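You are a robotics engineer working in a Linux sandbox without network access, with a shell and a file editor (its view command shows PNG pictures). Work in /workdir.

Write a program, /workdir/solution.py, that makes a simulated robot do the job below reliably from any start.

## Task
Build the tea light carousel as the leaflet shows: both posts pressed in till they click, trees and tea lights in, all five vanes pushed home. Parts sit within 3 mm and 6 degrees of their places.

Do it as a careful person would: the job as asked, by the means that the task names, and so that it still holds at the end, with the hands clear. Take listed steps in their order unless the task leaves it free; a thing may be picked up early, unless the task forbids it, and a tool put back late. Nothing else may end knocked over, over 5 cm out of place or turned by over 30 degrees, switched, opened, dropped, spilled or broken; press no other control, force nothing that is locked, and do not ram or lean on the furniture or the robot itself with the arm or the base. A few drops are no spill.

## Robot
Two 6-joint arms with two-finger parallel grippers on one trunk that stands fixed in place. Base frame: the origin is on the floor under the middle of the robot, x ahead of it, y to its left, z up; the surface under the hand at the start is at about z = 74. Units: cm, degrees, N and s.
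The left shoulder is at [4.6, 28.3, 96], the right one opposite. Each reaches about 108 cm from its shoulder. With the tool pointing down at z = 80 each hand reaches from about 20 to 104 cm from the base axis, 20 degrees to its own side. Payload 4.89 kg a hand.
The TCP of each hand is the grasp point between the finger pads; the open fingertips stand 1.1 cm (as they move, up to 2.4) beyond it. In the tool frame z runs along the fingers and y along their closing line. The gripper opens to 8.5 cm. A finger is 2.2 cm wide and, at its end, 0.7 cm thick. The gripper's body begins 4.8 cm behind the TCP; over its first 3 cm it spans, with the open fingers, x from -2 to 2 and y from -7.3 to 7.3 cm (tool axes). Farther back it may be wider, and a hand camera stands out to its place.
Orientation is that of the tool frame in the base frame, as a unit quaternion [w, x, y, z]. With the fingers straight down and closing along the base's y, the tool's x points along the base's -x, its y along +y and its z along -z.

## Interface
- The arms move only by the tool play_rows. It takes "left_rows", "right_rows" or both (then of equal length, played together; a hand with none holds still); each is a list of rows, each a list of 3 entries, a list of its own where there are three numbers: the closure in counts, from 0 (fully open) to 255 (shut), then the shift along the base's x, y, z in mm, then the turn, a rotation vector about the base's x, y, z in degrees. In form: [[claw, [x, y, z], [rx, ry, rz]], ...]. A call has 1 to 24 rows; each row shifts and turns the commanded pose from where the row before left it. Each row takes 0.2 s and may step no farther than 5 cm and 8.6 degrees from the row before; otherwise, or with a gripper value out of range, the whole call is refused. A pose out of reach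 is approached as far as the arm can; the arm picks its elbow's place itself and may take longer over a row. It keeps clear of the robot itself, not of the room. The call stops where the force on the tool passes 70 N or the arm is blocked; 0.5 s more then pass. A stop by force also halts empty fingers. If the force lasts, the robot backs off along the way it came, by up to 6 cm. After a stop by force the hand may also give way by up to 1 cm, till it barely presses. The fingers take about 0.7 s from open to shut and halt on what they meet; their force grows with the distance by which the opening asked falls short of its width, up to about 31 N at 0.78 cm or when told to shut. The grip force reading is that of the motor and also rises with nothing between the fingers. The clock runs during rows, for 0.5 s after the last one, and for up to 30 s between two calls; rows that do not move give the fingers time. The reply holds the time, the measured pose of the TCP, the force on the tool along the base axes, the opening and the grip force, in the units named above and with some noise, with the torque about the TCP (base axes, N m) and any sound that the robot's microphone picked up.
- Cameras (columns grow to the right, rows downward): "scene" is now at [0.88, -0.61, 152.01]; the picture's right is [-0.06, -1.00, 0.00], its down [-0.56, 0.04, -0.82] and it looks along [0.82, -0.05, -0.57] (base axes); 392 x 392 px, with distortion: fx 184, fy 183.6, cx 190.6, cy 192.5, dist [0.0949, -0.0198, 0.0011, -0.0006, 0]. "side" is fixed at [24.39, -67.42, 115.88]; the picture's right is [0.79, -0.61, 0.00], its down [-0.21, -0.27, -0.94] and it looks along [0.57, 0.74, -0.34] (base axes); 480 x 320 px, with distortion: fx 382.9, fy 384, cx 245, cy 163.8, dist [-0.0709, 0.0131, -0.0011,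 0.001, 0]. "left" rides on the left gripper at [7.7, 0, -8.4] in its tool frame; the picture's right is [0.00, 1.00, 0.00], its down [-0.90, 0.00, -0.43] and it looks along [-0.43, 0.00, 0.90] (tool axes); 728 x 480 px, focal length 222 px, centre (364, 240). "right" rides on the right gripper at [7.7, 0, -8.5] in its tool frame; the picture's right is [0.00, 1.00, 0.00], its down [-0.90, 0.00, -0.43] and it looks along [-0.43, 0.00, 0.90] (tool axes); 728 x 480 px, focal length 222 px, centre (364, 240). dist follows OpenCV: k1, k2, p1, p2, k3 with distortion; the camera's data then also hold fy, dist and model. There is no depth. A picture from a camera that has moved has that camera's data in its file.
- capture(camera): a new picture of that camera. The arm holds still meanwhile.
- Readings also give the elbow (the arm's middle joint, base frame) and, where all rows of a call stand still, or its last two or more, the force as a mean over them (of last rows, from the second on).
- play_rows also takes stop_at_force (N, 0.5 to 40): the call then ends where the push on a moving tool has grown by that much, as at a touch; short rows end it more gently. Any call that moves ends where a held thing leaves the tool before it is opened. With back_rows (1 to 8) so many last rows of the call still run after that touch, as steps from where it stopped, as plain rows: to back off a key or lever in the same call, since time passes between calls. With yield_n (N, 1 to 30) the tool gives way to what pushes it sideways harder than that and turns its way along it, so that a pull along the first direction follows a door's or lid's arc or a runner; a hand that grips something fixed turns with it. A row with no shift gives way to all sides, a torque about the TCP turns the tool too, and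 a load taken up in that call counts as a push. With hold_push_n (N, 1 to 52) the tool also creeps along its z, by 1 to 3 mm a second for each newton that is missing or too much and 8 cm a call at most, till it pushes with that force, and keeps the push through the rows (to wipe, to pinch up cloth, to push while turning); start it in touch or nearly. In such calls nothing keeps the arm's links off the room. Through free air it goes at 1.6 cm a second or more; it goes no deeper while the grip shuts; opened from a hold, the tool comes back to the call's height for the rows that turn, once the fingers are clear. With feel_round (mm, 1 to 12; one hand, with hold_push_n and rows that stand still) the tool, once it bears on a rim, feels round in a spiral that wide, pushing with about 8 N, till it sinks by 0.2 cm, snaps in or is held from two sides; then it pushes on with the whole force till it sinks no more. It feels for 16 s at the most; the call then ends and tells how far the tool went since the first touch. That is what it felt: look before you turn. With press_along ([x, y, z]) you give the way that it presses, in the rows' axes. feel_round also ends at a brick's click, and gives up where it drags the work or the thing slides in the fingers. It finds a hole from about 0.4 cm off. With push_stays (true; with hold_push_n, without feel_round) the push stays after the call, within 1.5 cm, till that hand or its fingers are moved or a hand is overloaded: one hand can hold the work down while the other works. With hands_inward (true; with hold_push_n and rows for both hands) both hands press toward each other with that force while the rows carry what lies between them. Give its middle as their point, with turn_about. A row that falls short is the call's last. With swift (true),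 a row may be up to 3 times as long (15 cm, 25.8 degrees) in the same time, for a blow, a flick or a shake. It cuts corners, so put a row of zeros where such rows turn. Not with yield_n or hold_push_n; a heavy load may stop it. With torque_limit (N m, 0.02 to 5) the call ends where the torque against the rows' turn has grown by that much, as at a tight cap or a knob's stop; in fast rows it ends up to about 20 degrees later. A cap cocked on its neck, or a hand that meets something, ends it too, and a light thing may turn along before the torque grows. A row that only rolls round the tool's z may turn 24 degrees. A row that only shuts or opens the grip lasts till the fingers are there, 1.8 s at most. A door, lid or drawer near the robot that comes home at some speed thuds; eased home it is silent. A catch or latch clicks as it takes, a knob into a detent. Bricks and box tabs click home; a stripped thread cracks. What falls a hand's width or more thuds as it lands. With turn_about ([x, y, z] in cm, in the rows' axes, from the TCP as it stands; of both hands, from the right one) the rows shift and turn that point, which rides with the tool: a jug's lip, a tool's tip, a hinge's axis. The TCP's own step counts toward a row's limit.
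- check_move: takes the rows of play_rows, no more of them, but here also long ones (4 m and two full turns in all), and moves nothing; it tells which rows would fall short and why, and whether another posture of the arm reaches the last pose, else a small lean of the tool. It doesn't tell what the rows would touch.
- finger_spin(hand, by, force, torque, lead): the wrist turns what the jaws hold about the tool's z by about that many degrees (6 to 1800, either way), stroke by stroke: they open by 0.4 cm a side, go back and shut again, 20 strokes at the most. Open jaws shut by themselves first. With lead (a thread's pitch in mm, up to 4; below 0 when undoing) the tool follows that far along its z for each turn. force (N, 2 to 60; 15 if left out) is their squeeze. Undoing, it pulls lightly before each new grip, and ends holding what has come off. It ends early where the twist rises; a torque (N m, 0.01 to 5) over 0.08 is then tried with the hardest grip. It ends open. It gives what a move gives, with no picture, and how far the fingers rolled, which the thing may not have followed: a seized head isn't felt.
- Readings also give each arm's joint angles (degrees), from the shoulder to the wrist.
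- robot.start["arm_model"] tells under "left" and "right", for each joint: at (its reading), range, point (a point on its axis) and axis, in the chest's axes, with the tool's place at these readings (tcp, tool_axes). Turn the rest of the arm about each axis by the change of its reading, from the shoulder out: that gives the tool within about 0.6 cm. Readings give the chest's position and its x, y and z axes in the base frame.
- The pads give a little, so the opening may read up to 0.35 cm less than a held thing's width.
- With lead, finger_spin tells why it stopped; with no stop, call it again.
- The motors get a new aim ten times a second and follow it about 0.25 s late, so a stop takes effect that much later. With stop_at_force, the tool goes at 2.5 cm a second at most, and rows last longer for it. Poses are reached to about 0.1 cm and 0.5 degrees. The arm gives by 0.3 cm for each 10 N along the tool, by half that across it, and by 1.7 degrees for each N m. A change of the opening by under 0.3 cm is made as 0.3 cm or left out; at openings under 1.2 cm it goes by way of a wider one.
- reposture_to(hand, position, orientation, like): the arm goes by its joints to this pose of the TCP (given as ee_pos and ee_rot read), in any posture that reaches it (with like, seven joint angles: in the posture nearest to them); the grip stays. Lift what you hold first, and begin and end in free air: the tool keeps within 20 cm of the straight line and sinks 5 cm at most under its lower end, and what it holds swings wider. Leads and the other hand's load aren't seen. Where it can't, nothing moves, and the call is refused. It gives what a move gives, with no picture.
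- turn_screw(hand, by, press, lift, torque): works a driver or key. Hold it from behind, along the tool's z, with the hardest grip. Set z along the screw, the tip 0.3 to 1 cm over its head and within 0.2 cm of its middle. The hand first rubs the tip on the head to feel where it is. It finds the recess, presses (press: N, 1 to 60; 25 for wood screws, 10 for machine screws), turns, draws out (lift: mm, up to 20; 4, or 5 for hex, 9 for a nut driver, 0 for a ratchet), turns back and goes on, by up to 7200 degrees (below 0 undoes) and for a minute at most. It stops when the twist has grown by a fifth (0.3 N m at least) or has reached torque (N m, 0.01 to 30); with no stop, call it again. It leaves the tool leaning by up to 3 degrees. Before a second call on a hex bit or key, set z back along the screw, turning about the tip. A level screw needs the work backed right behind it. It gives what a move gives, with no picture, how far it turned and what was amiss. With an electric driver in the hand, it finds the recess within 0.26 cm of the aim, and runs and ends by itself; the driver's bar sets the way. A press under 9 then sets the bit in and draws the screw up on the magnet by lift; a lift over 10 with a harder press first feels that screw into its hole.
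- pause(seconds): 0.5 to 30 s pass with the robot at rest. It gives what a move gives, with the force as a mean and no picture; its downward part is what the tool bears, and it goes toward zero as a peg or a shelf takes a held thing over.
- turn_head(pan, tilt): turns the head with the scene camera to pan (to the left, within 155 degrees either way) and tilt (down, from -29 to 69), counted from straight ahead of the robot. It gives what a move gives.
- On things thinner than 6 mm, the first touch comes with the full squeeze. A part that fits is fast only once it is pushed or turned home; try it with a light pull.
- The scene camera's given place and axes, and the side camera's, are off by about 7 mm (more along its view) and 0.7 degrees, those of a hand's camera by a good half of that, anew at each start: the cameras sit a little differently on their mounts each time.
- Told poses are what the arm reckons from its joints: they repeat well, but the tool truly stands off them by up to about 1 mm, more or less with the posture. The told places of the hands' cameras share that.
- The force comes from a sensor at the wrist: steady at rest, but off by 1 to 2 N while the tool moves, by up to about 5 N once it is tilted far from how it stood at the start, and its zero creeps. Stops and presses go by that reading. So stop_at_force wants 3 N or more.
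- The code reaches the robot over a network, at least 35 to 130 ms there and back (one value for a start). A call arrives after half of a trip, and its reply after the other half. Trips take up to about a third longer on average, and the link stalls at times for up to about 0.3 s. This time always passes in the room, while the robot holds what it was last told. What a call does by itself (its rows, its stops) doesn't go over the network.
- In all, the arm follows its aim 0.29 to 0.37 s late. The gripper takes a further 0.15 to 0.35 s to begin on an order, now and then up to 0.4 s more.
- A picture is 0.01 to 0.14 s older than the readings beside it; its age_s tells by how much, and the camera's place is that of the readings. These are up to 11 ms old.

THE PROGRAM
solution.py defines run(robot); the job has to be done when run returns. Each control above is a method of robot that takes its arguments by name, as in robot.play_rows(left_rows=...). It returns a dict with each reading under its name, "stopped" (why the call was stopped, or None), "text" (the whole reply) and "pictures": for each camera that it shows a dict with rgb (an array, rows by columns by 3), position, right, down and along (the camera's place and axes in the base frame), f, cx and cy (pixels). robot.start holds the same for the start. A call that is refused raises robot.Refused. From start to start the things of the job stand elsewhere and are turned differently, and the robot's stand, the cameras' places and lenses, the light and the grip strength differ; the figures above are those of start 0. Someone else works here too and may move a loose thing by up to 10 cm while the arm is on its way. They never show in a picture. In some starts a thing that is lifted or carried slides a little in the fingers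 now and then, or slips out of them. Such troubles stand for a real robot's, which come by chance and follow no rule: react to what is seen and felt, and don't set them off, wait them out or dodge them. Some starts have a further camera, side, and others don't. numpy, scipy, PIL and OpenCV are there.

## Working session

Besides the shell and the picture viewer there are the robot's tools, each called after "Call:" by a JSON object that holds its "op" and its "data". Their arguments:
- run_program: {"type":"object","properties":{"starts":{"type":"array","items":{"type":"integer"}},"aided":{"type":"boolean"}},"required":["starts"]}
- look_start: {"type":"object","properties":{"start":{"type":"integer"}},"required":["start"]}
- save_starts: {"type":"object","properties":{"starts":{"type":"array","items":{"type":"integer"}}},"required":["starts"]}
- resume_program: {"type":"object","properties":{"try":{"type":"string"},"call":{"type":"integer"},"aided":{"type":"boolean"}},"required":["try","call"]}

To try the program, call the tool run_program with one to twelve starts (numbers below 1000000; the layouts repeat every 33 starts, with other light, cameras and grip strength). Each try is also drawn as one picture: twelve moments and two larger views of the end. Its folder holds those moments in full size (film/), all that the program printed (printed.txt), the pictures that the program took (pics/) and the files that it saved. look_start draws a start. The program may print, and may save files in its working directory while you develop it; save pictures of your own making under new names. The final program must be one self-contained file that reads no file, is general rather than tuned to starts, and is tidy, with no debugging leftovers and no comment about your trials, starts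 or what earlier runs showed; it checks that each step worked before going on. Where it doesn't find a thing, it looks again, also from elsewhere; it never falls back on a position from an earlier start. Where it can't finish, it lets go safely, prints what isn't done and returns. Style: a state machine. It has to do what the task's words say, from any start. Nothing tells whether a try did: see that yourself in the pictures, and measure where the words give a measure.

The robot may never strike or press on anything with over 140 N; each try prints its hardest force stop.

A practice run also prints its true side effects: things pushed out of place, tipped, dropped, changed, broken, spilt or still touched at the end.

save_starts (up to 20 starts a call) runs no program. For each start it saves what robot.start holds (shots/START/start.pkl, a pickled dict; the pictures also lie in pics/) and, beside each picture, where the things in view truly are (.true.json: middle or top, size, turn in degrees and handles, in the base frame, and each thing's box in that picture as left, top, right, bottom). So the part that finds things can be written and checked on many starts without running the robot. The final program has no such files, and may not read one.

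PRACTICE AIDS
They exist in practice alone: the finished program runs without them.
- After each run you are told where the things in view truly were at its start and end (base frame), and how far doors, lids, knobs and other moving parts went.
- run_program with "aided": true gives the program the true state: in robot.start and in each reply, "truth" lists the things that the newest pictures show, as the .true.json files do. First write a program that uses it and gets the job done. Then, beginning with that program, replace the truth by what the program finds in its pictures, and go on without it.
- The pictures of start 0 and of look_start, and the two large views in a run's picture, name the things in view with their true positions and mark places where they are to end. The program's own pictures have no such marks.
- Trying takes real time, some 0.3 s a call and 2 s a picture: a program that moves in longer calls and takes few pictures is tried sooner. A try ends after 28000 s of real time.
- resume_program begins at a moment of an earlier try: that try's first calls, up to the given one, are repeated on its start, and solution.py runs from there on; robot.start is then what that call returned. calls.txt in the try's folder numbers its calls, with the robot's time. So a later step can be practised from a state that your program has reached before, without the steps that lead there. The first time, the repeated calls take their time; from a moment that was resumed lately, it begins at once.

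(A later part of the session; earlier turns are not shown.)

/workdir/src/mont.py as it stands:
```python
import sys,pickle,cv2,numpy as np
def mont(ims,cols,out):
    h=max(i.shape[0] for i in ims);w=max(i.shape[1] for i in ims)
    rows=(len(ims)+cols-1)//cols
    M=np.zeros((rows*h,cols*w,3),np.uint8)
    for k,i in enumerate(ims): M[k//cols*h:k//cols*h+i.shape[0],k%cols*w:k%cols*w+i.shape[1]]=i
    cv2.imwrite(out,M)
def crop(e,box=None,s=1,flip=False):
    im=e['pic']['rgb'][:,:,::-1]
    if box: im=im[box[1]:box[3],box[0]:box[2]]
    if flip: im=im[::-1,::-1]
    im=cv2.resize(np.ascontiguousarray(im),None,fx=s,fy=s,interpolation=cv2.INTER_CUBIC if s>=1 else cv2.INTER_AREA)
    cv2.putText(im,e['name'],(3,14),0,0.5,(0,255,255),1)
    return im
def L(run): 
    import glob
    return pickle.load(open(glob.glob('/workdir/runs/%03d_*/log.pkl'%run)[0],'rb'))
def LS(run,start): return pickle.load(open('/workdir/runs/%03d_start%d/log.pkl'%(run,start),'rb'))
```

```bash
cd /workdir/src && cat d_find.py e_room.py
```

```text
# --------------------------------------------------------------------------- finding things

def circle(radius, z, count, at=(0.0, 0.0)):
    phi = np.linspace(0, 2 * np.pi, count, endpoint=False)
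    return [(at[0] + radius * np.cos(a), at[1] + radius * np.sin(a), z) for a in phi]


def lattice(xs, ys, zs):
    return [(x, y, z) for x in xs for y in ys for z in zs]


def leanings(tilts, step):
    """Turns that lean an upright thing by each tilt toward all sides, about step degrees apart."""
    return [turn([0, 0, yaw]) @ turn([0, tilt, 0]) for tilt in tilts
            for yaw in np.linspace(0, 360, max(1, round(360 / step * np.sin(np.radians(tilt)))), endpoint=False)]


def attitudes(yaws, pitches, rolls):
    return [turn([0, 0, yaw]) @ turn([0, pitch, 0]) @ turn([roll, 0, 0]) for yaw in yaws for pitch in pitches for roll in rolls]


class Pattern:
    """How a part shows in colour: groups of points on it and beside it, and the ways in which it may lie."""

    def __init__(self, anchor, turns, on, beside):
        self.anchor, self.turns, self.key = np.array(anchor, float), np.array(turns), on[0][0]
        groups = [(c, p, 1 / len(on)) for c, p in on] + [(c, p, -0.8 / len(beside)) for c, p in beside]
        self.points = np.vstack([points for _, points, _ in groups])
        self.colours = np.concatenate([[colour] * len(points) for colour, points, _ in groups])
        self.weights = np.concatenate([[share / len(points)] * len(points) for _, points, share in groups])
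        self.coloured = self.points[self.weights > 0]


PATTERNS = {
    "base": Pattern((0, 0, 0.6), attitudes(range(0, 180, 4), [0], [0]),
                    [(YELLOW, circle(0.5, 0.6, 4) + circle(1.5, 0.2, 8, (CUP_SPAN, 0)) + circle(1.5, 0.2, 8, (-CUP_SPAN, 0))),
                     (WOOD, circle(3.0, 0, 8) + circle(2.8, 0, 8, (0, 5.5)) + circle(2.8, 0, 8, (0, -5.5)))],
                    [(WOOD, circle(10.0, 0, 20)), (YELLOW, circle(2.7, 0.2, 8, (CUP_SPAN, 0)) + circle(2.7, 0.2, 8, (-CUP_SPAN, 0)))]),
    "turntable": Pattern((2.0, 0, 0.6), attitudes(range(0, 360, 90), [-12, 0, 12], [-12, 0, 12]),
                         [(WHITE, circle(2.0, 0.6, 6) + circle(3.7, 0.6, 14))],
                         [(WHITE, circle(4.8, 0.6, 16) + circle(0.6, 2.0, 4))]),
    "tree": Pattern((0, 0, 2.0), leanings([0, 20, 40, 60, 80, 98], 12),
                    [(GREEN, circle(0.7, 1.1, 6) + circle(0.4, 2.2, 4) + lattice([0], [0], [1.0, 3.0, 3.6, 4.2]))],
                    [(GREEN, circle(1.6, 1.2, 6) + circle(1.3, 2.9, 6) + circle(0.9, 4.3, 6) + circle(0.7, 0.1, 6))]),
    "light": Pattern((0, 0, 1.5), leanings([0, 14, 28], 14),
                     [(YELLOW, circle(0.7, 1.5, 4) + circle(1.4, 1.5, 10))], [(YELLOW, circle(2.3, 1.5, 12))]),
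    "post": Pattern((0, 0, 6.7), leanings([0, 6, 14, 25, 40, 55, 65, 73, 81, 89], 7),
                    [(RED, lattice([0], [0], np.linspace(1.6, 11.8, 12)))],
                    [(RED, [p for z in (3, 6.7, 10.4) for p in circle(1.3, z, 4)] + lattice([0], [0], [0.2, 0.7, 12.7, 13.2]))]),
    "spindle": Pattern((0, 0, 7.5), leanings([0, 5, 11, 20, 35, 50, 62, 70, 77, 84, 90], 6),
                       [(WOOD, lattice([0], [0], np.linspace(0.6, 14.6, 12)))],
                       [(WOOD, [p for z in (2.5, 7.5, 12.5) for p in circle(1.1, z, 4)] + lattice([0], [0], [-0.9, -0.5, 15.5, 15.9]))]),
    "bridge": Pattern((3.6, 0, 0.7), attitudes(range(0, 180, 5), [-14, -7, 0, 7, 14], [-22, 0, 22]),
                      [(WOOD, lattice([-8.2, -5.5, -3.5, -1.5, 1.5, 3.5, 5.5, 8.2], [-0.85, 0.85], [0.7]))],
                      [(WOOD, lattice([-7, -3.5, 0, 3.5, 7], [-1.9, 1.9], [0.9]) + lattice([-9.3, 9.3], [-0.8, 0, 0.8], [0.9]))]),
    "hub": Pattern((0, 0, 1.7), leanings([0, 14, 28], 14),
                   [(WOOD, circle(1.0, 1.7, 4) + circle(2.1, 1.7, 10))],
                   [(WOOD, circle(3.2, 1.8, 14) + circle(2.1, 3.0, 6))]),
    "vane": Pattern((7.4, 0, 0), attitudes(range(0, 360, 10), [-30, -15, 0, 15, 30], [-30, 0, 30]),
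                    [(RED, lattice([7.0, 7.8], [-1.3, 0, 1.3], [0])),
                     (WOOD, lattice([4.5, 6.0], [-1.3, 1.3], [0]) + lattice([2.2], [-0.8, 0.8], [0]) + [(0.6, 0, 0)])],
                    [(RED, lattice([6.0, 8.8], [-1.2, 1.2], [0]) + lattice([7.4], [-2.4, 2.4], [0])),
                     (WOOD, lattice([3.0, 5.5], [-2.3, 2.3], [0]) + lattice([0.6], [-1.2, 1.2], [0]))]),
}


class Votes:
    """For each cell of a box of space: the share of the views within some distance that see each colour there."""

    STEP = 0.4

    def __init__(self, views, low, high, within):
        self.low = np.asarray(low, float)
        x, y, z = np.ix_(*(np.arange(a, b, self.STEP, dtype=np.float32) for a, b in zip(low, high)))
        counts = np.zeros((UNSEEN, x.size, y.size, z.size), np.uint8)
        for view in views:
            u, v, w = ((row[0] * x + row[3]) + row[1] * y + row[2] * z for row in inverse(view.pose)[:3].astype(np.float32))
            near = (u * u + v * v + w * w < within ** 2) & (w > 1)
            scale = np.float32(view.f) / np.maximum(w, 1)
            u, v = (scale * a + np.float32(c) for a, c in zip((u, v), view.centre))
            paints = cv2.remap(view.paints, u.reshape(x.size, -1), v.reshape(x.size, -1), cv2.INTER_NEAREST, borderValue=UNSEEN)
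            paints = np.where(near, paints.reshape(w.shape), UNSEEN)
            for colour in range(UNSEEN):
                counts[colour] += paints == colour
        self.seen = counts.sum(0, dtype=np.uint8)
        self.shares = counts / np.maximum(self.seen, 2).astype(np.float32)

    def places(self, cells):
        return self.low + self.STEP * np.stack(np.unravel_index(cells, self.seen.shape), -1)

    def level(self, z):
        """The shares of the layer of cells at height z."""
        return self.shares[..., int(round((z - self.low[2]) / self.STEP))]

    def search(self, kind):
        """Yields poses for the places that match the kind's pattern, the best first."""
        pattern, shares = PATTERNS[kind], self.shares.ravel()
        strides = np.array(self.seen.strides) // self.seen.itemsize
        cells = np.flatnonzero(self.shares[pattern.key] > 0.55)
        best, which = np.zeros(len(cells)), np.zeros(len(cells), int)
        gate = np.flatnonzero(pattern.weights > 0)[[0, -1]]
        for index, R in enumerate(pattern.turns):
            offsets = np.round((pattern.points - pattern.anchor) @ R.T / self.STEP).astype(int) @ strides
            offsets += pattern.colours * self.seen.size
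            hopeful = np.flatnonzero(shares.take(cells[:, None] + offsets[gate], mode="clip").sum(1) > 0.7)
            scores = shares.take(cells[hopeful, None] + offsets, mode="clip") @ pattern.weights
            better = scores > best[hopeful]
            best[hopeful[better]], which[hopeful[better]] = scores[better], index
        turns = pattern.turns[which]
        origins = self.places(cells) - turns @ pattern.anchor
        middles = origins + turns @ pattern.coloured.mean(0)
        while best.max(initial=0) > 0.25:
            i = best.argmax()
            yield frame(turns[i], origins[i])
            best[np.linalg.norm(middles - middles[i], axis=1) < 1.9] = 0


LYING_TILT = {"tree": 99.0, "post": 90.0, "spindle": 90.0}
SLID = [frame(None, z * UP) for z in (0, -1, 1, -2, 2)]
LOOKALIKES = {"turntable": [yawed(spin) for spin in range(0, 180, 20)], "hub": [yawed(spin) for spin in range(0, 72, 12)],
              "post": SLID + [frame(turn([180, 0, 0]), POST_LENGTH * UP)], "spindle": SLID}
RECOGNISED, CERTAIN = 0.45, 0.62


def likely_poses(kind, pose):
    """The pose itself, and those that the part's colours can be mistaken for."""
    middle, axis = PATTERNS[kind].coloured.mean(0), pose[:3, 2]
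    tilt = angle_between(axis, UP)
    axes = [UP] if tilt > 4 else []
    if kind in LYING_TILT and tilt > 15:
        axes += [turn([0, 0, heading(axis) + side]) @ turn([0, LYING_TILT[kind], 0]) @ UP for side in (0, -25, 25, 180)]
    turns = [swing(axis, other) @ pose[:3, :3] for other in axes]
    return [pose] + [frame(R, carry(pose, middle) - R @ middle) for R in turns]


def best_fit(shape, guesses, views, prior, sigmas, others):
    return max((fit(shape, guess, views, prior, sigmas, others) for guess in guesses), key=lambda result: result[1])


def settle(kind, rough, views, others):
    """Fits a roughly known part to the views; gives its pose and the share of its edges that are seen there."""
    pose, support = best_fit(SHAPES[kind], likely_poses(kind, rough), views, leeway(0.7, 12.0), WIDE, others)
    if kind in LOOKALIKES and support > 0.3:
        guesses = [pose @ change for change in LOOKALIKES[kind]]
        return best_fit(SHAPES[kind], guesses, views, leeway((0.1, 0.1, 0.5), 2.0, 10.0, pose), WIDE[2:], others)
    return pose, support


# --------------------------------------------------------------------------- the room

TABLE_HEIGHT = 74.0
SIDE_ROOM = 68.0           # the arms stay within this distance of the board's middle, sideways
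FAR = 4.0                  # gaps wider than this are all alike


def disc(radius):
    size = 2 * round(radius / Votes.STEP) + 1
    return cv2.getStructuringElement(cv2.MORPH_ELLIPSE, (size, size))


def tidied(mask, close, clear):
    """The mask with its gaps filled and its specks removed, up to the given radii."""
    mask = cv2.morphologyEx(mask.astype(np.uint8), cv2.MORPH_CLOSE, disc(close))
    return cv2.morphologyEx(mask, cv2.MORPH_OPEN, disc(clear)) > 0


class Room:
    """Where the table, the board, the kit's parts and the clutter round them are."""

    def __init__(self):
        self.table, self.table_edge = TABLE_HEIGHT, 0.0
        self.board = None
        self.parts = []
        self.clutter, self.clutter_corner = np.full((1, 1, 1), np.inf), np.zeros(3)

    @property
    def mat(self):
        return self.table + MAT_RISE

    def others(self, *parts):
        return [part for part in self.parts if part not in parts]

    def find_board(self, views):
        """Looks for a blue rectangle of the mat's size; tells whether there is one."""
        votes = Votes(views, (35, -90, self.mat), (125, 90, self.mat + 0.1), within=80.0)
        labels, count = ndimage.label(tidied(votes.level(self.mat)[BLUE] > 0.45, 1.2, 0.8))
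        for label in range(1, count + 1):
            corners = cv2.boxPoints(cv2.minAreaRect(np.argwhere(labels == label).astype(np.float32))) * Votes.STEP
            short, long = sorted((corners[1] - corners[0], corners[2] - corners[1]), key=np.linalg.norm)
            if np.all(np.abs(np.linalg.norm([short, long], axis=1) - 2 * MAT_HALF) < 4.0):
                self.board = Thing("board", yawed(wrap(heading(long) - 90, 180), votes.low + [*corners.mean(0), 0]))
                return True
        return False

    def votes_round_board(self, views, height, within):
        middle = self.board.pose[:3, 3]
        return Votes(views, middle - [28, 58, MAT_RISE], middle + [32, 58, height], within)

    def map_clutter(self, views):
        """Notes the table's near edge, the racks on the board and the bulky things beside it."""
        votes = self.votes_round_board(views, 3.0, 75.0)
        shape = votes.seen.shape
        ground = votes.places(np.arange(votes.seen.size).reshape(shape)[..., 0])
        local = carry(inverse(self.board.pose), ground)[..., :2]
        on_board = np.all(np.abs(local) < MAT_HALF + BOARD_RIM, -1)
        before = (np.abs(local[..., 1]) < MAT_HALF[1]) & (local[..., 0] < 0) & ~on_board
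        bare = votes.level(self.table)[DULL] > 0.6
        rows = np.flatnonzero(before.sum(1) > 50)
        rows = rows[(bare & before).sum(1)[rows] > 0.45 * before.sum(1)[rows]]
        self.table_edge = min(ground[rows, 0, 0].min(initial=np.inf), ground[on_board, 0].min()) - 0.5
        racks = tidied(votes.level(self.mat + RACK_RISE - 0.3)[BROWN] > 0.45, 1.2, 0.8) & on_board
        plain = np.maximum(*(votes.level(z)[[BLUE, DULL]].sum(0) for z in (self.table + 0.4, self.table + 2.4)))
        beside = ~on_board & (ground[..., 0] > self.table_edge + 8) & (votes.seen[..., 2] >= 3)
        heaps = tidied((plain < 0.25) & beside, 1.2, 2.8)
        heaps = ndimage.distance_transform_edt(ndimage.binary_fill_holes(heaps)) * Votes.STEP
        tops = np.where(heaps > 0, self.table + 2 + 2.5 * heaps, np.where(racks, self.mat + RACK_RISE, 0))
        solid = votes.low[2] + Votes.STEP * np.arange(80) < tops[..., None]
        self.clutter = ndimage.distance_transform_edt(~solid, Votes.STEP).astype(np.float32) - Votes.STEP / 2
        self.clutter_corner = votes.low

    def clutter_distance(self, points):
        cells = np.moveaxis((points - self.clutter_corner) / Votes.STEP, -1, 0)
        return ndimage.map_coordinates(self.clutter, cells, order=1, mode="constant", cval=99.0)

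    def gaps(self, points, radii, skip=()):
        """How far sets of balls with centres (..., n, 3) stay from each obstacle, as an array (obstacle, ...)."""
        ahead, above = self.table_edge - points[..., 0], points[..., 2] - self.table
        table = np.hypot(np.maximum(ahead, 0), np.maximum(above, 0)) + np.minimum(np.maximum(ahead, above), 0)
        gaps = [table - radii, self.clutter_distance(points) - radii]
        if self.board:
            gaps.append(SIDE_ROOM - np.abs(points[..., 1] - self.board.pose[1, 3]) - radii)
            gaps += [thing.clearance(points, radii, FAR) for thing in [self.board] + self.others(*skip)]
        return np.minimum([gap.min(-1) for gap in gaps], FAR)

    def could_hold(self, part):
        """Whether a part can really be where it seems to be: at rest, and not in the place of something else."""
        balls = part.shape.balls
        centres = carry(part.pose, balls[:, :3])
        bottom = np.min(centres[:, 2] - balls[:, 3]) - self.table
        local = carry(inverse(self.board.pose), centres)
        on_rim = (np.abs(np.max(np.abs(local[:, :2]) - MAT_HALF, 1) - BOARD_RIM / 2) < 1.0) & (local[:, 2] < 0.9)
        if not -1.0 < bottom < 5.5 or part.middle[0] < self.table_edge - 1 or on_rim.mean() > 0.8:
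            return False
        if self.clutter_distance(part.middle[None])[0] < -0.15:
            return False
        return not any(np.mean(other.clearance(centres, balls[:, 3]) < -0.55) > 0.25
                       or np.linalg.norm(other.middle - part.middle) < 1.2 for other in self.parts)

    def identify(self, kind, count, votes, views):
        """Adds up to count parts of a kind, those that both colours and edges speak for, and gives them."""
        found, doubtful = [], []

        def accept(part):
            if len(found) < count and self.could_hold(part):
                found.append(part)
                self.parts.append(part)

        for pose in votes.search(kind):
            if len(found) == count or len(doubtful) > 14:
                break
            if self.could_hold(Thing(kind, pose)):
                near = sorted(views, key=lambda view: np.linalg.norm(view.pose[:3, 3] - pose[:3, 3]))[:4]
                pose, support = settle(kind, pose, near, self.parts)
                if support > CERTAIN:
                    accept(Thing(kind, pose))
                else:
                    doubtful.append((support, Thing(kind, pose)))
        for support, part in sorted(doubtful, key=lambda candidate: -candidate[0]):
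            if support > RECOGNISED:
                accept(part)
        return found
```

```bash
cd /workdir/src && cat f_arm.py g_plan.py
```

```text
# --------------------------------------------------------------------------- the arm

FULL_WIDTH = 8.5
LINK_RADIUS = 5.2
ROUTE_GAP = 1.6            # wanted between the arm and anything else, away from a route's ends


class Setback(Exception):
    """A step went wrong in a way that calls for a fresh look."""


class Dropped(Setback):
    """The part has left the fingers."""


class Arm:
    """One arm: its moves, its fingers and its camera."""

    def __init__(self, robot, hand, room):
        self.robot, self.hand, self.room = robot, hand, room
        self.side = 1 if hand == "left" else -1
        self.kinematics = Kinematics(robot.start, hand)
        self.eye = Eye()
        self.reading = robot.start
        self.aim = self.pose
        self.claw = 0
        self.held = None
        self.in_hand = None

    @property
    def pose(self):
        w, x, y, z = self.reading[self.hand + "_ee_rot"]
        return frame(Rotation.from_quat([x, y, z, w]).as_matrix(), self.reading[self.hand + "_ee_pos"])

    @property
    def width(self):
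        return self.reading[self.hand + "_width"]

    @property
    def force(self):
        return np.array(self.reading.get(self.hand + "_mean force", self.reading[self.hand + "_force"]))

    def play(self, poses, still=0, touch=None):
        """Plays a row for each pose. Tells whether the tool got there without the touch that was looked out for."""
        poses = list(poses)
        poses += [poses[-1] if poses else self.aim] * still
        options = {"stop_at_force": touch} if touch else {}
        for first in range(0, len(poses), 24):
            chain = [self.aim] + poses[first:first + 24]
            rows = [[self.claw, (10 * (B[:3, 3] - A[:3, 3])).tolist(), turn_of(B[:3, :3] @ A[:3, :3].T).tolist()]
                    for A, B in zip(chain, chain[1:])]
            self.reading = self.robot.play_rows(**{self.hand + "_rows": rows}, **options)
            self.aim = chain[-1]
            stopped = self.reading["stopped"]
            if stopped or apart(self.aim, self.pose)[0] > 2.5:
                way = unit(chain[-1][:3, 3] - chain[0][:3, 3])
                self.aim = shifted(self.aim, way * (way @ (self.pose - self.aim)[:3, 3])) if touch else self.pose
            if self.held and ("left the tool" in (stopped or "") or self.width < HOLDS[self.held.kind].width - 0.65):
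                raise Dropped(f"the {self.held.kind} slipped out of the fingers")
            if stopped and not touch:
                raise Setback(stopped)
            if stopped:
                return False
        return True

    def arrive(self, poses):
        """Plays poses that end in free air, and makes sure that the tool stands at the last one."""
        for _ in range(3):
            self.play(poses, still=2)
            distance, angle = apart(poses[-1], self.pose)
            if distance < 0.14 and angle < 0.8:
                self.aim = blend(self.aim, self.pose, 0.3)
                return
            self.aim = self.pose
            poses = line(self.aim, poses[-1], 1.0)
        if distance > 0.5 or angle > 2.5:
            raise Setback("the arm did not get where it was sent")

    def slide(self, goal, step=1.0):
        self.arrive(line(self.aim, goal, step))

    def feel(self, goal, step, touch):
        """Moves straight toward goal; tells whether it got there without meeting anything."""
        return self.play(line(self.aim, goal, step), touch=touch)

    def set_fingers(self, width):
        self.claw = int(np.clip(round((FULL_WIDTH - width) * 30), 0, 255))

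    def grip(self, width):
        self.set_fingers(width)
        self.play([], still=2)

    def picture(self):
        return View(self.robot.capture(camera=self.hand)["pictures"][self.hand], self.eye, self.width)

    def judge(self, poses, width, skip=(), load=None):
        """For tool poses: the postures, the margin of reach, and the gap to each obstacle.

        load is a part's shape and its pose in the tool frame.
        """
        balls = gripper_balls(width)
        balls[:, 3] += np.where(balls[:, 2] < fingertip(width) - 3.5, 0.4, 0)
        if load:
            shape, in_hand = load
            balls = np.vstack([balls, np.column_stack([carry(in_hand, shape.balls[:, :3]), shape.balls[:, 3]])])
        q, reach = self.kinematics.solve(poses)
        joints = self.kinematics.place(q)[1]
        links = np.concatenate([joints, (joints[..., 1:, :] + joints[..., :-1, :]) / 2], -2)
        centres = np.concatenate([balls[:, :3] @ np.swapaxes(poses[..., :3, :3], -1, -2) + poses[..., None, :3, 3], links], -2)
        radii = np.concatenate([balls[:, 3], np.full(links.shape[-2], LINK_RADIUS)])
        return q, reach, self.room.gaps(centres, radii, skip)

    def leg(self, A, B):
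        """Poses from A to B with the TCP on the straight line and the wrist's joints turning evenly."""
        distance, angle = apart(A, B)
        (a, b), _ = self.kinematics.solve(np.array([A, B]))
        if angle < 20 and abs(a[5] - b[5]) < 120:
            return np.array(line(A, B, 1.0))
        shares = np.linspace(0, 1, 2 + int(max(distance, np.abs(b - a)[[0, 3, 4, 5]].sum() / 3.5)))[1:, None]
        poses = self.kinematics.place(a + shares * (b - a))[0]
        poses[:, :3, 3] = A[:3, 3] + shares * (B[:3, 3] - A[:3, 3])
        poses[-1] = B
        return poses

    def route(self, goal, width):
        """The shortest of some simple ways to goal that keeps clear of everything, as legs of poses with their gaps."""
        skip = (self.held,)
        load = self.held and (self.held.shape, self.in_hand)
        ends = np.array([self.aim, goal])
        _, end_reach, end_gaps = self.judge(ends, width, skip, load)
        end_gaps = np.minimum(0.7 * end_gaps, end_gaps - 0.1)
        gates = []
        for end in ends:
            home = unit((self.kinematics.shoulder - end[:3, 3]) * [1, 1, 0])
            offsets = [rise * UP + back * home for rise, back in
                       ((0, 0), (2, 0), (4, 0), (8, 0), (14, 0), (21, 0), (4, 4), (9, 7), (16, 10), (23, 12), (1, 8), (4, 16), (0, 24))]
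            gates.append([shifted(end, offset) for offset in offsets + [-6 * end[:3, 2], -12 * end[:3, 2]]])
        judged = {}

        def clear_leg(key, A, B):
            if key not in judged:
                poses = self.leg(A, B)
                _, reach, gaps = self.judge(poses, width, skip, load)
                away = np.linalg.norm(poses[:, None, :3, 3] - ends[:, :3, 3], axis=2)
                wanted = np.minimum((end_gaps[:, None] + 0.2 * away).min(2), ROUTE_GAP)
                good = np.all(gaps >= wanted) and reach.min() > min(0.1, end_reach.min() - 0.1)
                judged[key] = (poses, gaps.min(0)) if good else None
            return judged[key]

        def length(pair):
            stops = np.array([ends[0], gates[0][pair[0]], gates[1][pair[1]], ends[1]])[:, :3, 3]
            return np.linalg.norm(np.diff(stops, axis=0), axis=1).sum()

        for i, j in sorted(np.ndindex(len(gates[0]), len(gates[1])), key=length):
            legs = [((i, None), ends[0], gates[0][i])] * (i > 0) + [((None, j), gates[1][j], ends[1])] * (j > 0)
            legs.append(((i, j), gates[0][i], gates[1][j]))
            if all(clear_leg(*leg) for leg in legs):
                return [judged[key] for key in ((i, None), (i, j), (None, j)) if key in judged]
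        return None

    def travel(self, goal):
        """Goes to goal by a clear route, slowly where it is close to something. Tells whether there is a route."""
        legs = self.route(goal, self.width if self.held else max(self.width, FULL_WIDTH - self.claw / 30))
        if not legs:
            return False
        rows, last = [], self.aim
        for poses, gaps in legs:
            steps = np.clip(1.3 * gaps, 1.0, 3.2 if self.held else 4.6)
            for pose, following, step in zip(poses, poses[1:], steps):
                distance, angle = apart(last, following)
                if distance > step or angle > 8.4:
                    rows += line(last, pose, 4.9, 8.5)
                    last = pose
            rows += line(last, poses[-1], 4.9, 8.5) + [poses[-1]]
            last = poses[-1]
        self.arrive(rows[:-1])
        return True

    def look(self, spots, distance, count=2, skip=(), slant=38.0, rolling=False):
        """Pictures of some spots from about that distance and slant, each from another side."""
        middle = spots.mean(0)
        ahead = heading(middle - self.kinematics.shoulder)
        turns = np.array([tool_turn(ahead + yaw, pitch, roll) for yaw in range(-75, 76, 25)
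                          for pitch in range(0, 61, 15) for roll in (0, -75, 75, -150, 150)])
        ranges = np.repeat(distance * np.array([1.0, 1.25, 1.6]), len(turns))
        turns = np.tile(turns, (3, 1, 1))
        sights = turns @ turn([0, -11, 0])[:, 2]
        eyes = middle - ranges[:, None] * sights
        poses = np.array([frame(R, eye - R @ MOUNT[:3, 3]) for R, eye in zip(turns, eyes)])
        q, reach, gaps = self.judge(poses, FULL_WIDTH)
        lines = spots[:, None, None] + np.arange(1.0, 12.0, 0.8)[:, None] * unit(eyes - spots[:, None])[:, :, None]
        hidden = np.mean(self.room.gaps(lines, 0.0, skip).min(0) < 0.25, 0)
        cost = 3 * (ranges / distance - 1) + 5 * hidden + np.abs(np.degrees(np.arccos(-sights[:, 2])) - slant) / 30
        cost[(reach < 0.8) | (gaps.min(0) < 2.2)] = np.inf
        self.set_fingers(FULL_WIDTH)
        views = []
        for _ in range(count + 6):
            best = np.argmin(cost + np.abs(q - self.kinematics.solve(self.aim)[0]).sum(1) / 300)
            if len(views) == count or np.isinf(cost[best]):
                break
            if self.travel(poses[best]):
                if self.width < FULL_WIDTH - 0.3:
                    self.grip(FULL_WIDTH)
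                views.append(self.picture())
                cost += 3 * np.exp(-np.degrees(np.arccos(np.clip(sights @ sights[best], -1, 1))) / 30)
                cost += 4 * rolling * np.exp(-np.abs(q[:, 5] - q[best, 5]) / 50)
            cost[best] = np.inf
        return views


# --------------------------------------------------------------------------- grasps and seats

SLACK = 1.1                # how much wider than the part the fingers open
APPROACH = 4.0             # the last stretch to a part, along the fingers
HOVER = 1.0                # how far before its seat a part is lined up


def from_above(pitch, low):
    """A grip on an upright part with the pads' lowest corner at height low, just before the axis."""
    before = np.interp(pitch, [0, 20, 45], [PAD_HALF, 0.4, 0.3])
    return from_aside(pitch, low, 2 * PAD_HALF * np.cos(np.radians(pitch)) - before, abs(pitch - 25) / 40)


def from_aside(pitch, low, beyond, cost):
    """A grip with the pads' lowest corner at height low and their other corner that far beyond the axis."""
    c, s = np.cos(np.radians(pitch)), np.sin(np.radians(pitch))
    return pitch, (beyond - PAD_HALF * c, 0, low + PAD_HALF * s), cost


def by_edges(pitch, depth, cost):
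    """A grip on a vane's straight edges with the pads' lowest corner that far below its middle plane."""
    return pitch, (5.9, 0, PAD_HALF * abs(np.sin(np.radians(pitch))) - depth), cost


class Hold:
    """The grips that suit a kind of part, as tool poses (grip, side, 4, 4) in its frame.

    A grip is given as the tool's pitch, the place of the fingertips and a cost.
    """

    def __init__(self, kind, width, sides, grips):
        self.width, self.spins = width, np.array([yawed(360 / sides * side) for side in range(sides)])
        balls = gripper_balls(width + SLACK)
        poses, costs = [], []
        for pitch, tip, cost in grips:
            for roll in (0, 180):
                R = tool_turn(0, pitch, roll)
                pose = frame(R, np.array(tip) - fingertip(width) * R[:, 2])
                if np.min(SHAPES[kind].distance(carry(pose, balls[:, :3])) - balls[:, 3]) > 0.2:
                    poses.append(pose)
                    costs.append(cost + roll / 180 * (5.0 if kind == "vane" else 0.7))
        self.poses, self.costs = self.spins @ np.array(poses)[:, None], np.array(costs)[:, None]


HOLDS = {kind: Hold(kind, *rest) for kind, *rest in [
    ("turntable", 2.15, 30, [from_above(pitch, DISC + 0.25) for pitch in (0, 15, 30, 45)]),
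    ("tree", 2.2, 30, [from_above(pitch, TREE_PEG + 0.18) for pitch in (0, 15, 30, 45)]
     + [from_aside(pitch, low, beyond, 1.5 + 6 * (0.95 - beyond))
        for pitch, low in ((54, 0.42), (60, 0.46), (66, 0.5)) for beyond in (0.71, 0.79, 0.87, 0.95)]
     + [from_aside(pitch, 0.1, beyond, 3 * (0.75 - beyond)) for pitch in (75, 87, 99, 111) for beyond in (0.45, 0.75)]),
    ("light", 3.8, 30, [from_above(pitch, 0.6) for pitch in (0, 15, 30, 45)]),
    ("post", 1.4, 30, [from_aside(pitch, low, beyond, abs(pitch - 45) / 30 + 1.5 * (1.5 - beyond))
                       for pitch in (30, 45, 60, 75, 90) for low in (6.5, 9.0) for beyond in (1.5, 0.65)]),
    ("bridge", 2.6, 2, [from_above(pitch, 0.15) for pitch in (0, 10, 20, 30, 40)]),
    ("spindle", 1.0, 30, [from_aside(pitch, 11.2, beyond, abs(pitch - 55) / 30 + 1.5 * (1.4 - beyond))
                          for pitch in (30, 42, 55, 68, 85) for beyond in (1.4, 0.44)]),
    ("hub", 5.2, 30, [from_above(pitch, 0.3) for pitch in (0, 15, 30, 45)]),
    ("vane", 3.6, 1, [by_edges(pitch, 0.55 + abs(pitch) / 150, abs(pitch - 6) / 12) for pitch in (-12, 0, 6, 12, 18, 24)]
     + [by_edges(0, 0.3, 2.0), by_edges(0, 0.12, 4.0)])]}


def kept_off(kind, grasps):
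    """By how much the fingertips, landing on the turntable, keep a tree from going all the way in."""
    tips = grasps[..., 2, 3] + fingertip(HOLDS[kind].width) * grasps[..., 2, 2] - PAD_HALF * np.abs(grasps[..., 2, 0])
    return np.maximum(TREE_PEG - tips, 0) * (kind == "tree")


def backed(tool, by):
    """Tool poses drawn back along the fingers."""
    return tool @ frame(None, (0, 0, -by))


def strain(arm, tools, width, skip):
    """How tight the worst of a series (step, ..., 4, 4) of tool poses is in reach and room; infinite where it fails."""
    cost = np.full(tools.shape[1:-2], np.inf)
    within = arm.kinematics.solve(tools)[1].min(0) > 0.3
    if within.any():
        _, reach, gaps = arm.judge(tools[:, within], width, skip)
        tight = 3 * np.exp(-reach / 2) + np.exp(-gaps / 0.4).sum(0)
        cost[within] = np.where(gaps.min(0) > -0.05, tight, np.inf).max(0)
    return cost


def delivery_strain(arm, part, grasps, seat):
    """The strain of taking a part to its seat with these grasps, letting go and drawing back."""
    width, short = HOLDS[part.kind].width, kept_off(part.kind, grasps) * (seat.depth > 0)
    grasps = shifted(grasps, (short + 0.1 * (short > 0))[..., None] * UP)
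    tools = np.array([stop @ grasps for stop in seat.stops()])
    leaving = np.array([backed(tools[-1], by) for by in (0, APPROACH / 2, APPROACH)])
    cost = np.maximum(strain(arm, tools, width, [part]), strain(arm, leaving, width + SLACK, [part]))
    return np.where(short < 0.4, cost, np.inf)


class Plan:
    """The best grasp by which an arm can take a part to a seat or, without one, just hold it."""

    def __init__(self, arm, part, seat=None):
        self.arm, self.part, self.seat, self.cost = arm, part, seat, np.inf
        hold = HOLDS[part.kind]
        ends = [part.pose] + [part.pose @ END_FOR_END] * (part.kind == "spindle" and part.tilt > 45)
        takings = [hold.costs + strain(arm, np.array([backed(pose @ hold.poses, by) for by in (0, APPROACH / 2, APPROACH)]),
                                       hold.width + SLACK, [part]) for pose in ends]
        if np.isinf(takings).all():
            return
        delivery = delivery_strain(arm, part, hold.poses, seat) if seat else np.zeros(hold.poses.shape[:2])
        last_roll = arm.kinematics.solve((seat.goal if seat else part.pose) @ hold.poses)[0][..., 5]
        for pose, taking in zip(ends, takings):
            first_roll = arm.kinematics.solve(pose @ hold.poses)[0][..., 5]
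            for spin in range(0, len(hold.spins), len(hold.spins) // seat.symmetry) if seat else [0]:
                costs = taking + np.roll(delivery, -spin, 1) + np.abs(first_roll - np.roll(last_roll, -spin, 1)) / 200
                if costs.min() < self.cost:
                    self.cost, self.pose = costs.min(), pose
                    self.grasp = hold.poses[np.unravel_index(costs.argmin(), costs.shape)]


def cheapest(plans):
    """The best of some plans, or None if none of them works."""
    best = min(plans, key=lambda plan: plan.cost, default=None)
    return best if best and np.isfinite(best.cost) else None


class Seat:
    """The place of one part in the frame of the part that bears it, and how deep it goes in there.

    A part in a tight seat is fitted to the pictures as one with its bearer.
    """

    def __init__(self, kind, bearer, place, depth, symmetry=30, tight=False):
        self.kind, self.bearer, self.place, self.depth = kind, bearer, place, depth
        self.symmetry, self.tight = symmetry, tight
        self.part = None
        self.borne = []
        if bearer:
            bearer.borne.append(self)

    @property
    def goal(self):
        return self.bearer.part.pose @ self.place

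    @property
    def way_out(self):
        return self.goal[:3, 0 if self.kind == "vane" else 2]

    @property
    def bearing(self):
        """The heading at which the seat lies from its bearer's axis."""
        return heading((self.goal - self.bearer.part.pose)[:3, 3])

    def drawn(self, by):
        return shifted(self.goal, by * self.way_out)

    def stops(self):
        return [self.drawn(by) for by in (self.depth + HOVER + 1.5, self.depth, 0)]

    def load(self):
        """The part in this seat with all that it bears."""
        return [self.part] + [part for seat in self.borne if seat.part for part in seat.load()]

    def body(self):
        return [self.part] + [seat.part for seat in self.borne if seat.part and seat.tight]

    def move(self, pose):
        change = pose @ inverse(self.part.pose)
        for part in self.load():
            part.pose = change @ part.pose

    def misfit(self, pose):
        """By how many cm and degrees a part at this pose is off the seat."""
        middle = Thing(self.kind, pose).centre
        distance = np.linalg.norm(carry(pose, middle) - carry(self.goal, middle))
        return distance, angle_between(pose[:3, 2], self.goal[:3, 2])


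class RestingPlace:
    """A free spot on the mat where a part can be put down, to be taken up again in a better way."""

    depth, way_out = 0.0, UP

    def __init__(self, part, spot, yaw):
        lying = part.kind in LYING_TILT and part.tilt > 45
        R = turn([0, 0, yaw]) @ turn([0, LYING_TILT[part.kind] if lying else 0, 0])
        balls = part.shape.balls
        self.goal = frame(R, spot - R @ part.centre * [1, 1, 0] - np.min(balls[:, :3] @ R[2] - balls[:, 3]) * UP)
        self.kind, self.symmetry = part.kind, len(HOLDS[part.kind].spins)

    def drawn(self, by):
        return shifted(self.goal, by * UP)

    def stops(self):
        return [self.drawn(by) for by in (HOVER + 1.5, 0.1)]


def resting_places(room, part):
    """Resting places for a part at a few roomy spots, nearest the robot's middle first."""
    grid = lattice(*(np.arange(3 - half, half - 2.9, 2.0) for half in MAT_HALF), [0.0])
    spots = carry(room.board.pose, grid)
    room_round = np.min([room.clutter_distance(spots + 0.5 * UP)]
                        + [other.clearance(spots + 0.5 * UP, cap=20.0) for other in room.others(part)], 0)
    spare = room_round - np.linalg.norm(part.half)
    score = np.where(spare > 0.8, np.minimum(spare, 5.0) - np.linalg.norm(spots[:, :2], axis=1) / 10, -np.inf)
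    for _ in range(5):
        if np.isfinite(score.max()):
            spot = spots[score.argmax()]
            score[np.linalg.norm(spots - spot, axis=1) < 7] = -np.inf
            flat = part.kind == "vane"
            for yaw in (180, 150, 210, 120, 240) if part.kind in LYING_TILT else (0,) if flat else (90,):
                yield RestingPlace(part, spot, yaw)


def leaflet():
    """The seats in the leaflet's order, from the base up."""
    base = Seat("base", None, None, 0)
    turntable = Seat("turntable", base, yawed(90, BEARING_TOP * UP), PIN, symmetry=2)
    trees = [Seat("tree", turntable, frame(None, (x, 0, DISC - TREE_PEG)), TREE_PEG, tight=True) for x in (-TREE_SPAN, TREE_SPAN)]
    lights = [Seat("light", base, frame(None, (x, 0, 0)), CUP_RIM) for x in (-CUP_SPAN, CUP_SPAN)]
    posts = [Seat("post", base, frame(None, (0, y, -POST_PEG)), POST_PEG, tight=True) for y in (-POST_SPAN, POST_SPAN)]
    bridge_height = POST_SHOULDER - POST_PEG
    bridge = Seat("bridge", base, yawed(90, bridge_height * UP), POST_PEG, symmetry=2, tight=True)
    spindle = Seat("spindle", base, frame(None, SPINDLE_FOOT * UP), bridge_height + BRIDGE_THICKNESS - SPINDLE_FOOT)
    hub = Seat("hub", spindle, frame(None, (SPINDLE_LENGTH - HUB_BORE) * UP), HUB_BORE)
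    vanes = [Seat("vane", hub, slot_frame(i) @ frame(None, (-TAB, 0, 0)), TAB, symmetry=1, tight=True) for i in range(5)]
    return [base, turntable, *trees, *lights, *posts, bridge, spindle, hub, *vanes]
```

```bash
cd /workdir/src && cat dev.py t_plan.py t_find.py t_lay.py pr.sh; ls ../runs | tail -5; ls ../shots | head -50
```

```text
import sys,pickle,glob,time,os
from scipy.optimize import least_squares
sys.path.insert(0,'/workdir/src')
from mont import L,mont
def build(*names):
    return ''.join(open('/workdir/src/%s.py'%n).read() for n in names)
exec(build(*[n for n in ('a_head','b_shapes','c_view','d_find','e_room','f_arm','g_plan','h_job') if os.path.exists('/workdir/src/%s.py'%n)]))
def overlay(view,items,scale=4,size=None,centre=None,name=''):
    """items: (shape,pose)"""
    P=[];K=[];W=[]
    for sh,T in items:
        p,_,_,k=sh.seen_from(carry(inverse(T),view.pose[:3,3])); P.append(view.project(carry(T,p)));K.append(k);W.append(carry(T,p))
    P=np.vstack(P);K=np.hstack(K)
    ok=(P[:,0]>0)&(P[:,0]<728)&(P[:,1]>0)&(P[:,1]<480)
    if not ok.any(): ok[:]=True
    lo,hi=P[ok].min(0)-10,P[ok].max(0)+10
    c=(lo+hi)/2 if centre is None else np.array(centre)
    if size is None: size=(int((hi-lo)[0]*scale),int((hi-lo)[1]*scale))
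    elif scale is None: scale=min(size[0]/(hi-lo)[0],size[1]/(hi-lo)[1])
    M=np.array([[scale,0,size[0]/2-scale*c[0]],[0,scale,size[1]/2-scale*c[1]]])
    im=cv2.warpAffine(np.ascontiguousarray(view.rgb[:,:,::-1].astype(np.uint8)),M,size,flags=cv2.INTER_CUBIC)
    vis=view.shows(np.vstack(W))
    for p,k,o in zip(P@M[:,:2].T+M[:,2],K,vis):
        if np.abs(p).max()<1e4: cv2.circle(im,(int(p[0]*16),int(p[1]*16)),14,[(255,0,255),(0,255,0),(0,255,255),(255,255,0)][k] if o else (128,128,128),-1,cv2.LINE_AA,4)
    cv2.putText(im,name,(3,14),0,0.5,(0,255,255),1)
    return im
def nudge(T,x): return frame(turn(x[3:6])@T[:3,:3],T[:3,3]+x[:3])
def shapefit(make,x0,views,sigmas=(4,3,2,1.5,1,0.7,0.7),prior=None,setup=None,verbose=True):
    """make(x)->list of (shape,pose); generic numeric fit by closest-edge distance"""
    x=np.array(x0,float); prior=np.ones(len(x)) if prior is None else np.array(prior,float)
    for sg in sigmas:
        if setup: setup(x)
        items=make(x); tg=[]
        for vi,v in enumerate(views):
            for ii,(sh,T) in enumerate(items):
                m=Match(sh,T,v,2.5*sg)
                if m.count:
                    g,w,_,_=m.residuals(T,sg); tg.append((vi,ii,m.points,m.pixels+g[:,None]*m.across,m.across,np.sqrt(w)))
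        def res(x):
            if setup: setup(x)
            items=make(x); out=[]
            for vi,ii,pts,px,n,w in tg:
                sh,T=items[ii]; v=views[vi]
                p,t,_,_=sh.seen_from_all(carry(inverse(T),v.pose[:3,3]))
                from scipy.spatial import cKDTree
                j=cKDTree(p).query(pts)[1]
                q=p[j]+t[j]*np.sum((pts-p[j])*t[j],1)[:,None]*0
                a=v.project(carry(T,q)); b=unit(v.project(carry(T,q+0.01*t[j]))-a); nn=b[:,::-1]*[1,-1]; nn*=np.sign(np.sum(nn*n,1))[:,None]
                out.append(w*np.sum((px-a)*nn,1))
            return np.hstack(out+[(x-x0)/prior*0.5])
        r=res(x); J=np.stack([(res(x+1e-4*e)-r)/1e-4 for e in np.eye(len(x))],1)
        bad=np.abs(J).max(1)>500; J[bad]=0
        x=x-np.linalg.lstsq(J,r,rcond=None)[0]
        if verbose: print(sg,'rms %.3f'%np.sqrt(np.sum(r**2)/sum((t[5]**2).sum() for t in tg)),'inl %.2f'%np.mean(np.hstack([t[5]**2 for t in tg])))
    if setup: setup(x)
    return x
def _all(self,eye):
    c=self.contains; self.contains=lambda p:np.zeros(p.shape[:-1],bool); r=self.reach; self.reach=0.13
    o=self.seen_from(eye); del self.contains; self.reach=r; return o
Shape.seen_from_all=_all

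np.set_printoptions(suppress=True,linewidth=200)

from mont import LS
def eye_with(m):
    e=Eye(); e.mount=m; return e
def views_of(log,eyes): return {e['name']:View(e['pic'],eyes[e['hand']],e['read'][e['hand']+'_width']) for e in log if 'hand' in e}
def views33(*runs):
    m,b=pickle.load(open('/workdir/runs/013_start33/cal.pkl','rb'))
    return views_of([e for r in runs for e in L(r)],{h:eye_with(m[h]) for h in HANDS})
BOARD={1:(0,0),3:(5,-5),6:(5,-5),9:(0,0),22:(0,0),23:(5,10),24:(5,-5)}
def load(s,run=25,cal=True):
    M=pickle.load(open('/workdir/v/mounts25.pkl','rb')); log=LS(run,s)
    eyes={h:eye_with(M[s,h] if cal else MOUNT.copy()) for h in HANDS}; V=views_of(log,eyes)
    for h in HANDS: eyes[h].balance([v for v in V.values() if v.eye is eyes[h]])
    return eyes,V,list({(t['name'],tuple(t['centre'])):t for e in log for t in e['truth']}.values())
PAL=np.array([(120,190,240),(255,255,255),(0,0,255),(0,200,0),(0,255,255),(0,60,130),(200,100,30),(70,70,70),(0,0,0)],np.uint8)
exec(open('/workdir/src/dev.py').read())
import json
class Fake: pass
def world(s):
    T={}
    for f in glob.glob('/workdir/shots/%d/pics/*.true.json'%s):
        j=json.load(open(f)); j=j if isinstance(j,list) else j.get('things',j)
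        for t in j: T[(t['name'],tuple(t['centre']))]=t
    T=list(T.values()); ps=[t['centre'] for t in T if 'post' in t['name']]
    c=np.array([ps[0][0]-10,max(p[1] for p in ps)-33,74.87])
    room=Room(); e,bp,room.clutter,cc,parts=pickle.load(open('/workdir/v/room22.pkl','rb'))
    d=c-bp[:3,3]; room.board=Thing('board',frame(None,c)); room.clutter_corner=cc+d; room.table_edge=e+d[0]
    room.parts=[Thing('base',frame(None,c+[3.5,0,2]))]
    for t in T:
        k=[k for k in HOLDS if k in t['name']]
        if not k: continue
        k=k[0]; p=np.array(t['centre']); r=p-c; tilt=t['tilt']; R=turn([0,0,t['yaw']]) if k in('bridge','vane') else np.eye(3)
        if k=='vane': R=np.eye(3)
        if tilt>2:
            az=-90 if r[1]<-35 else 180 if r[0]<-15 else 90
            R=turn([0,0,az])@turn([0,tilt,0])@turn([0,0,-az])@R
        th=Thing(k,frame(R)); th.pose[:3,3]=p-R@th.centre
        if k=='tree' and tilt>60:
            th.pose[2,3]+=(74.0 if r[1]>37 else 74.87)+1.08-carry(th.pose,[0,0,0.9])[2]
        if k=='light': th.pose[:3,3]=p-R@[0,0,0.8]
        if k=='vane': th.pose[2,3]=75.72
        room.parts.append(th)
    rb=Fake(); rb.start=pickle.load(open('/workdir/shots/%d/start.pkl'%s,'rb'))
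    return room,[Arm(rb,h,room) for h in HANDS]
def desc(p):
    g=p.grasp; return '%s%.0f(p%.0f)'%(p.arm.hand[0],p.cost,angle_between(g[:3,2],-UP)) if p.cost<99 else 'NONE'
from scipy.optimize import linear_sum_assignment
def detour(arms,room,part,seats):
    was=part.pose
    for place in resting_places(room,part):
        first=cheapest(Plan(a,part,place) for a in arms)
        if first:
            part.pose=place.goal; second=cheapest(Plan(a,part,x) for a in arms for x in seats); part.pose=was
            if second: return first,second
    return None,None
if __name__=='__main__':
  for s in map(int,sys.argv[1:]):
    t=time.time(); room,arms=world(s); seats=leaflet(); out='%d:'%s
    if s in BOARD:
        room.table_edge,bp,room.clutter,room.clutter_corner,parts=pickle.load(open('/workdir/v/room%d.pkl'%s,'rb')); room.parts=[Thing(*p) for p in parts]
        for p in room.parts:
            if p.kind=='tree' and p.tilt>45: out+=' [az %.0f t %.0f h %.2f]'%(heading(p.pose[:3,2]),p.tilt,carry(p.pose,[0,0,2.3])[2])
        room.parts[0].pose=frame(None,[*room.parts[0].pose[:2,3],76.87])
    seats[0].part=room.parts[0]
    for kind in HOLDS:
        while True:
            op=[x for x in seats if x.kind==kind and not x.part]
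            lo=[p for p in room.parts if p.kind==kind and all(p is not x.part for x in seats)]
            if not op or not lo: break
            if kind=='vane':
                h=op[0].bearer; h.move(h.part.pose@yawed(-58-op[0].bearing)); op=op[:1]
            PL=[[cheapest(Plan(a,p,x) for a in arms) for x in op] for p in lo]; C=np.array([[p.cost if p else 1e3 for p in r] for r in PL])
            i,j=max(zip(*linear_sum_assignment(C)),key=lambda ij:C[ij]); P=PL[i][j]; out+=' '+kind[:3]
            if not P:
                F,P=detour(arms,room,lo[i],op); out+=' via %s %s'%((desc(F),F.seat.goal[:2,3].round()) if F else ('NONE',''))
            if P: out+=' '+desc(P)
            st=P.seat if P else op[j]; st.part=lo[i]; lo[i].pose=st.goal
    print(out,'%.0fs'%(time.time()-t),flush=True)
exec(open('/workdir/src/dev.py').read())
N=dict(base=1,turntable=1,bridge=1,hub=1,vane=5,tree=2,light=2,post=2,spindle=1)
for s in map(int,sys.argv[2:]):
    eyes,V,tr=load(s,cal=int(sys.argv[1])); vs=[v for n,v in V.items() if n[0]=='s']
    t=time.time(); room=Room(); ok=room.find_board(vs); votes=room.votes_round_board(vs,19,46); room.map_clutter(vs)
    out='%d board %s yaw %.1f edge %.1f %.1fs:'%(s,(room.board.pose[:2,3]-[80.4,0]-BOARD[s]).round(2),heading(room.board.pose[:3,0]),room.table_edge-room.board.pose[0,3],time.time()-t)
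    for k in N:
        f=room.identify(k,N[k],votes,vs); out+=' '+k[:3]
        for p in f:
            m=p.middle; c=[x for x in tr if k in x['name'] and np.linalg.norm(m-x['centre'])<2.5]
            out+=' %.1f'%np.linalg.norm(m-c[0]['centre'])+(' t%.0f/%d'%(p.tilt,c[0]['tilt']) if abs(p.tilt-c[0]['tilt'])>5 else '') if c else ' GHOST'+str(m.round().astype(int))
        if len(f)<N[k]: out+=' MISSING'
    print(out,'%.0fs'%(time.time()-t))
    h=(room.clutter<0).sum(2)*0.4; cv2.imwrite('/workdir/v/clut%d.png'%s,cv2.resize(cv2.applyColorMap(np.clip(h*20,0,255).astype(np.uint8),cv2.COLORMAP_TURBO)[::-1,::-1],None,fx=1.2,fy=1.2,interpolation=0))
    if int(sys.argv[1]): pickle.dump((room.table_edge,room.board.pose,room.clutter,room.clutter_corner,[(p.kind,p.pose) for p in room.parts]),open('/workdir/v/room%d.pkl'%s,'wb'))
import json,glob,numpy as np
for s in range(32):
    T={}
    for f in glob.glob('shots/%d/pics/*.true.json'%s):
        j=json.load(open(f))
        j=j if isinstance(j,list) else j.get('things',j)
        for t in j: T[(t['name'],tuple(t['centre']))]=t
    T=list(T.values())
    b=[t for t in T if 'board' in t['name']]
    ps=[t['centre'] for t in T if 'post' in t['name']]; vs=[t['centre'] for t in T if 'vane' in t['name']]
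    c=np.array([ps[0][0]-10,max(p[1] for p in ps)-33,75]) if len(ps)==2 else np.array([max(v[0] for v in vs)-9.3,min(v[1] for v in vs)+31.5,75])
    o='%d b(%.0f,%.0f)'%(s,c[0]-80.4,c[1])
    for w,l in (('turntable','T'),('tree','t'),('light','l'),('bridge','B'),('hub','H')):
        for t in T:
            if w in t['name']:
                p=np.array(t['centre'])-c
                o+=' %s(%.0f,%.0f%s%s)'%(l,p[0],p[1],' y%.0f'%t['yaw'] if w=='bridge' else '',' /%d'%t['tilt'] if t['tilt']>2 else '')
    print(o)
cat /workdir/runs/$(printf %03d $1)_start${2:-*}/printed.txt | sed -e 's/ stop=None//' -e 's/; the commanded pose now lies.*//' -e 's/: the force on the tool changed by as much as was asked/ TOUCH/' -e 's/carousel //' -e 's/wooden //' -e 's/beeswax tea //' | cut -c1-${3:-220}
025_start23
025_start24
025_start3
025_start6
025_start9
0
1
10
11
12
13
14
15
16
17
18
19
2
20
21
22
23
24
25
26
27
28
29
3
30
31
4
5
6
7
8
9
```

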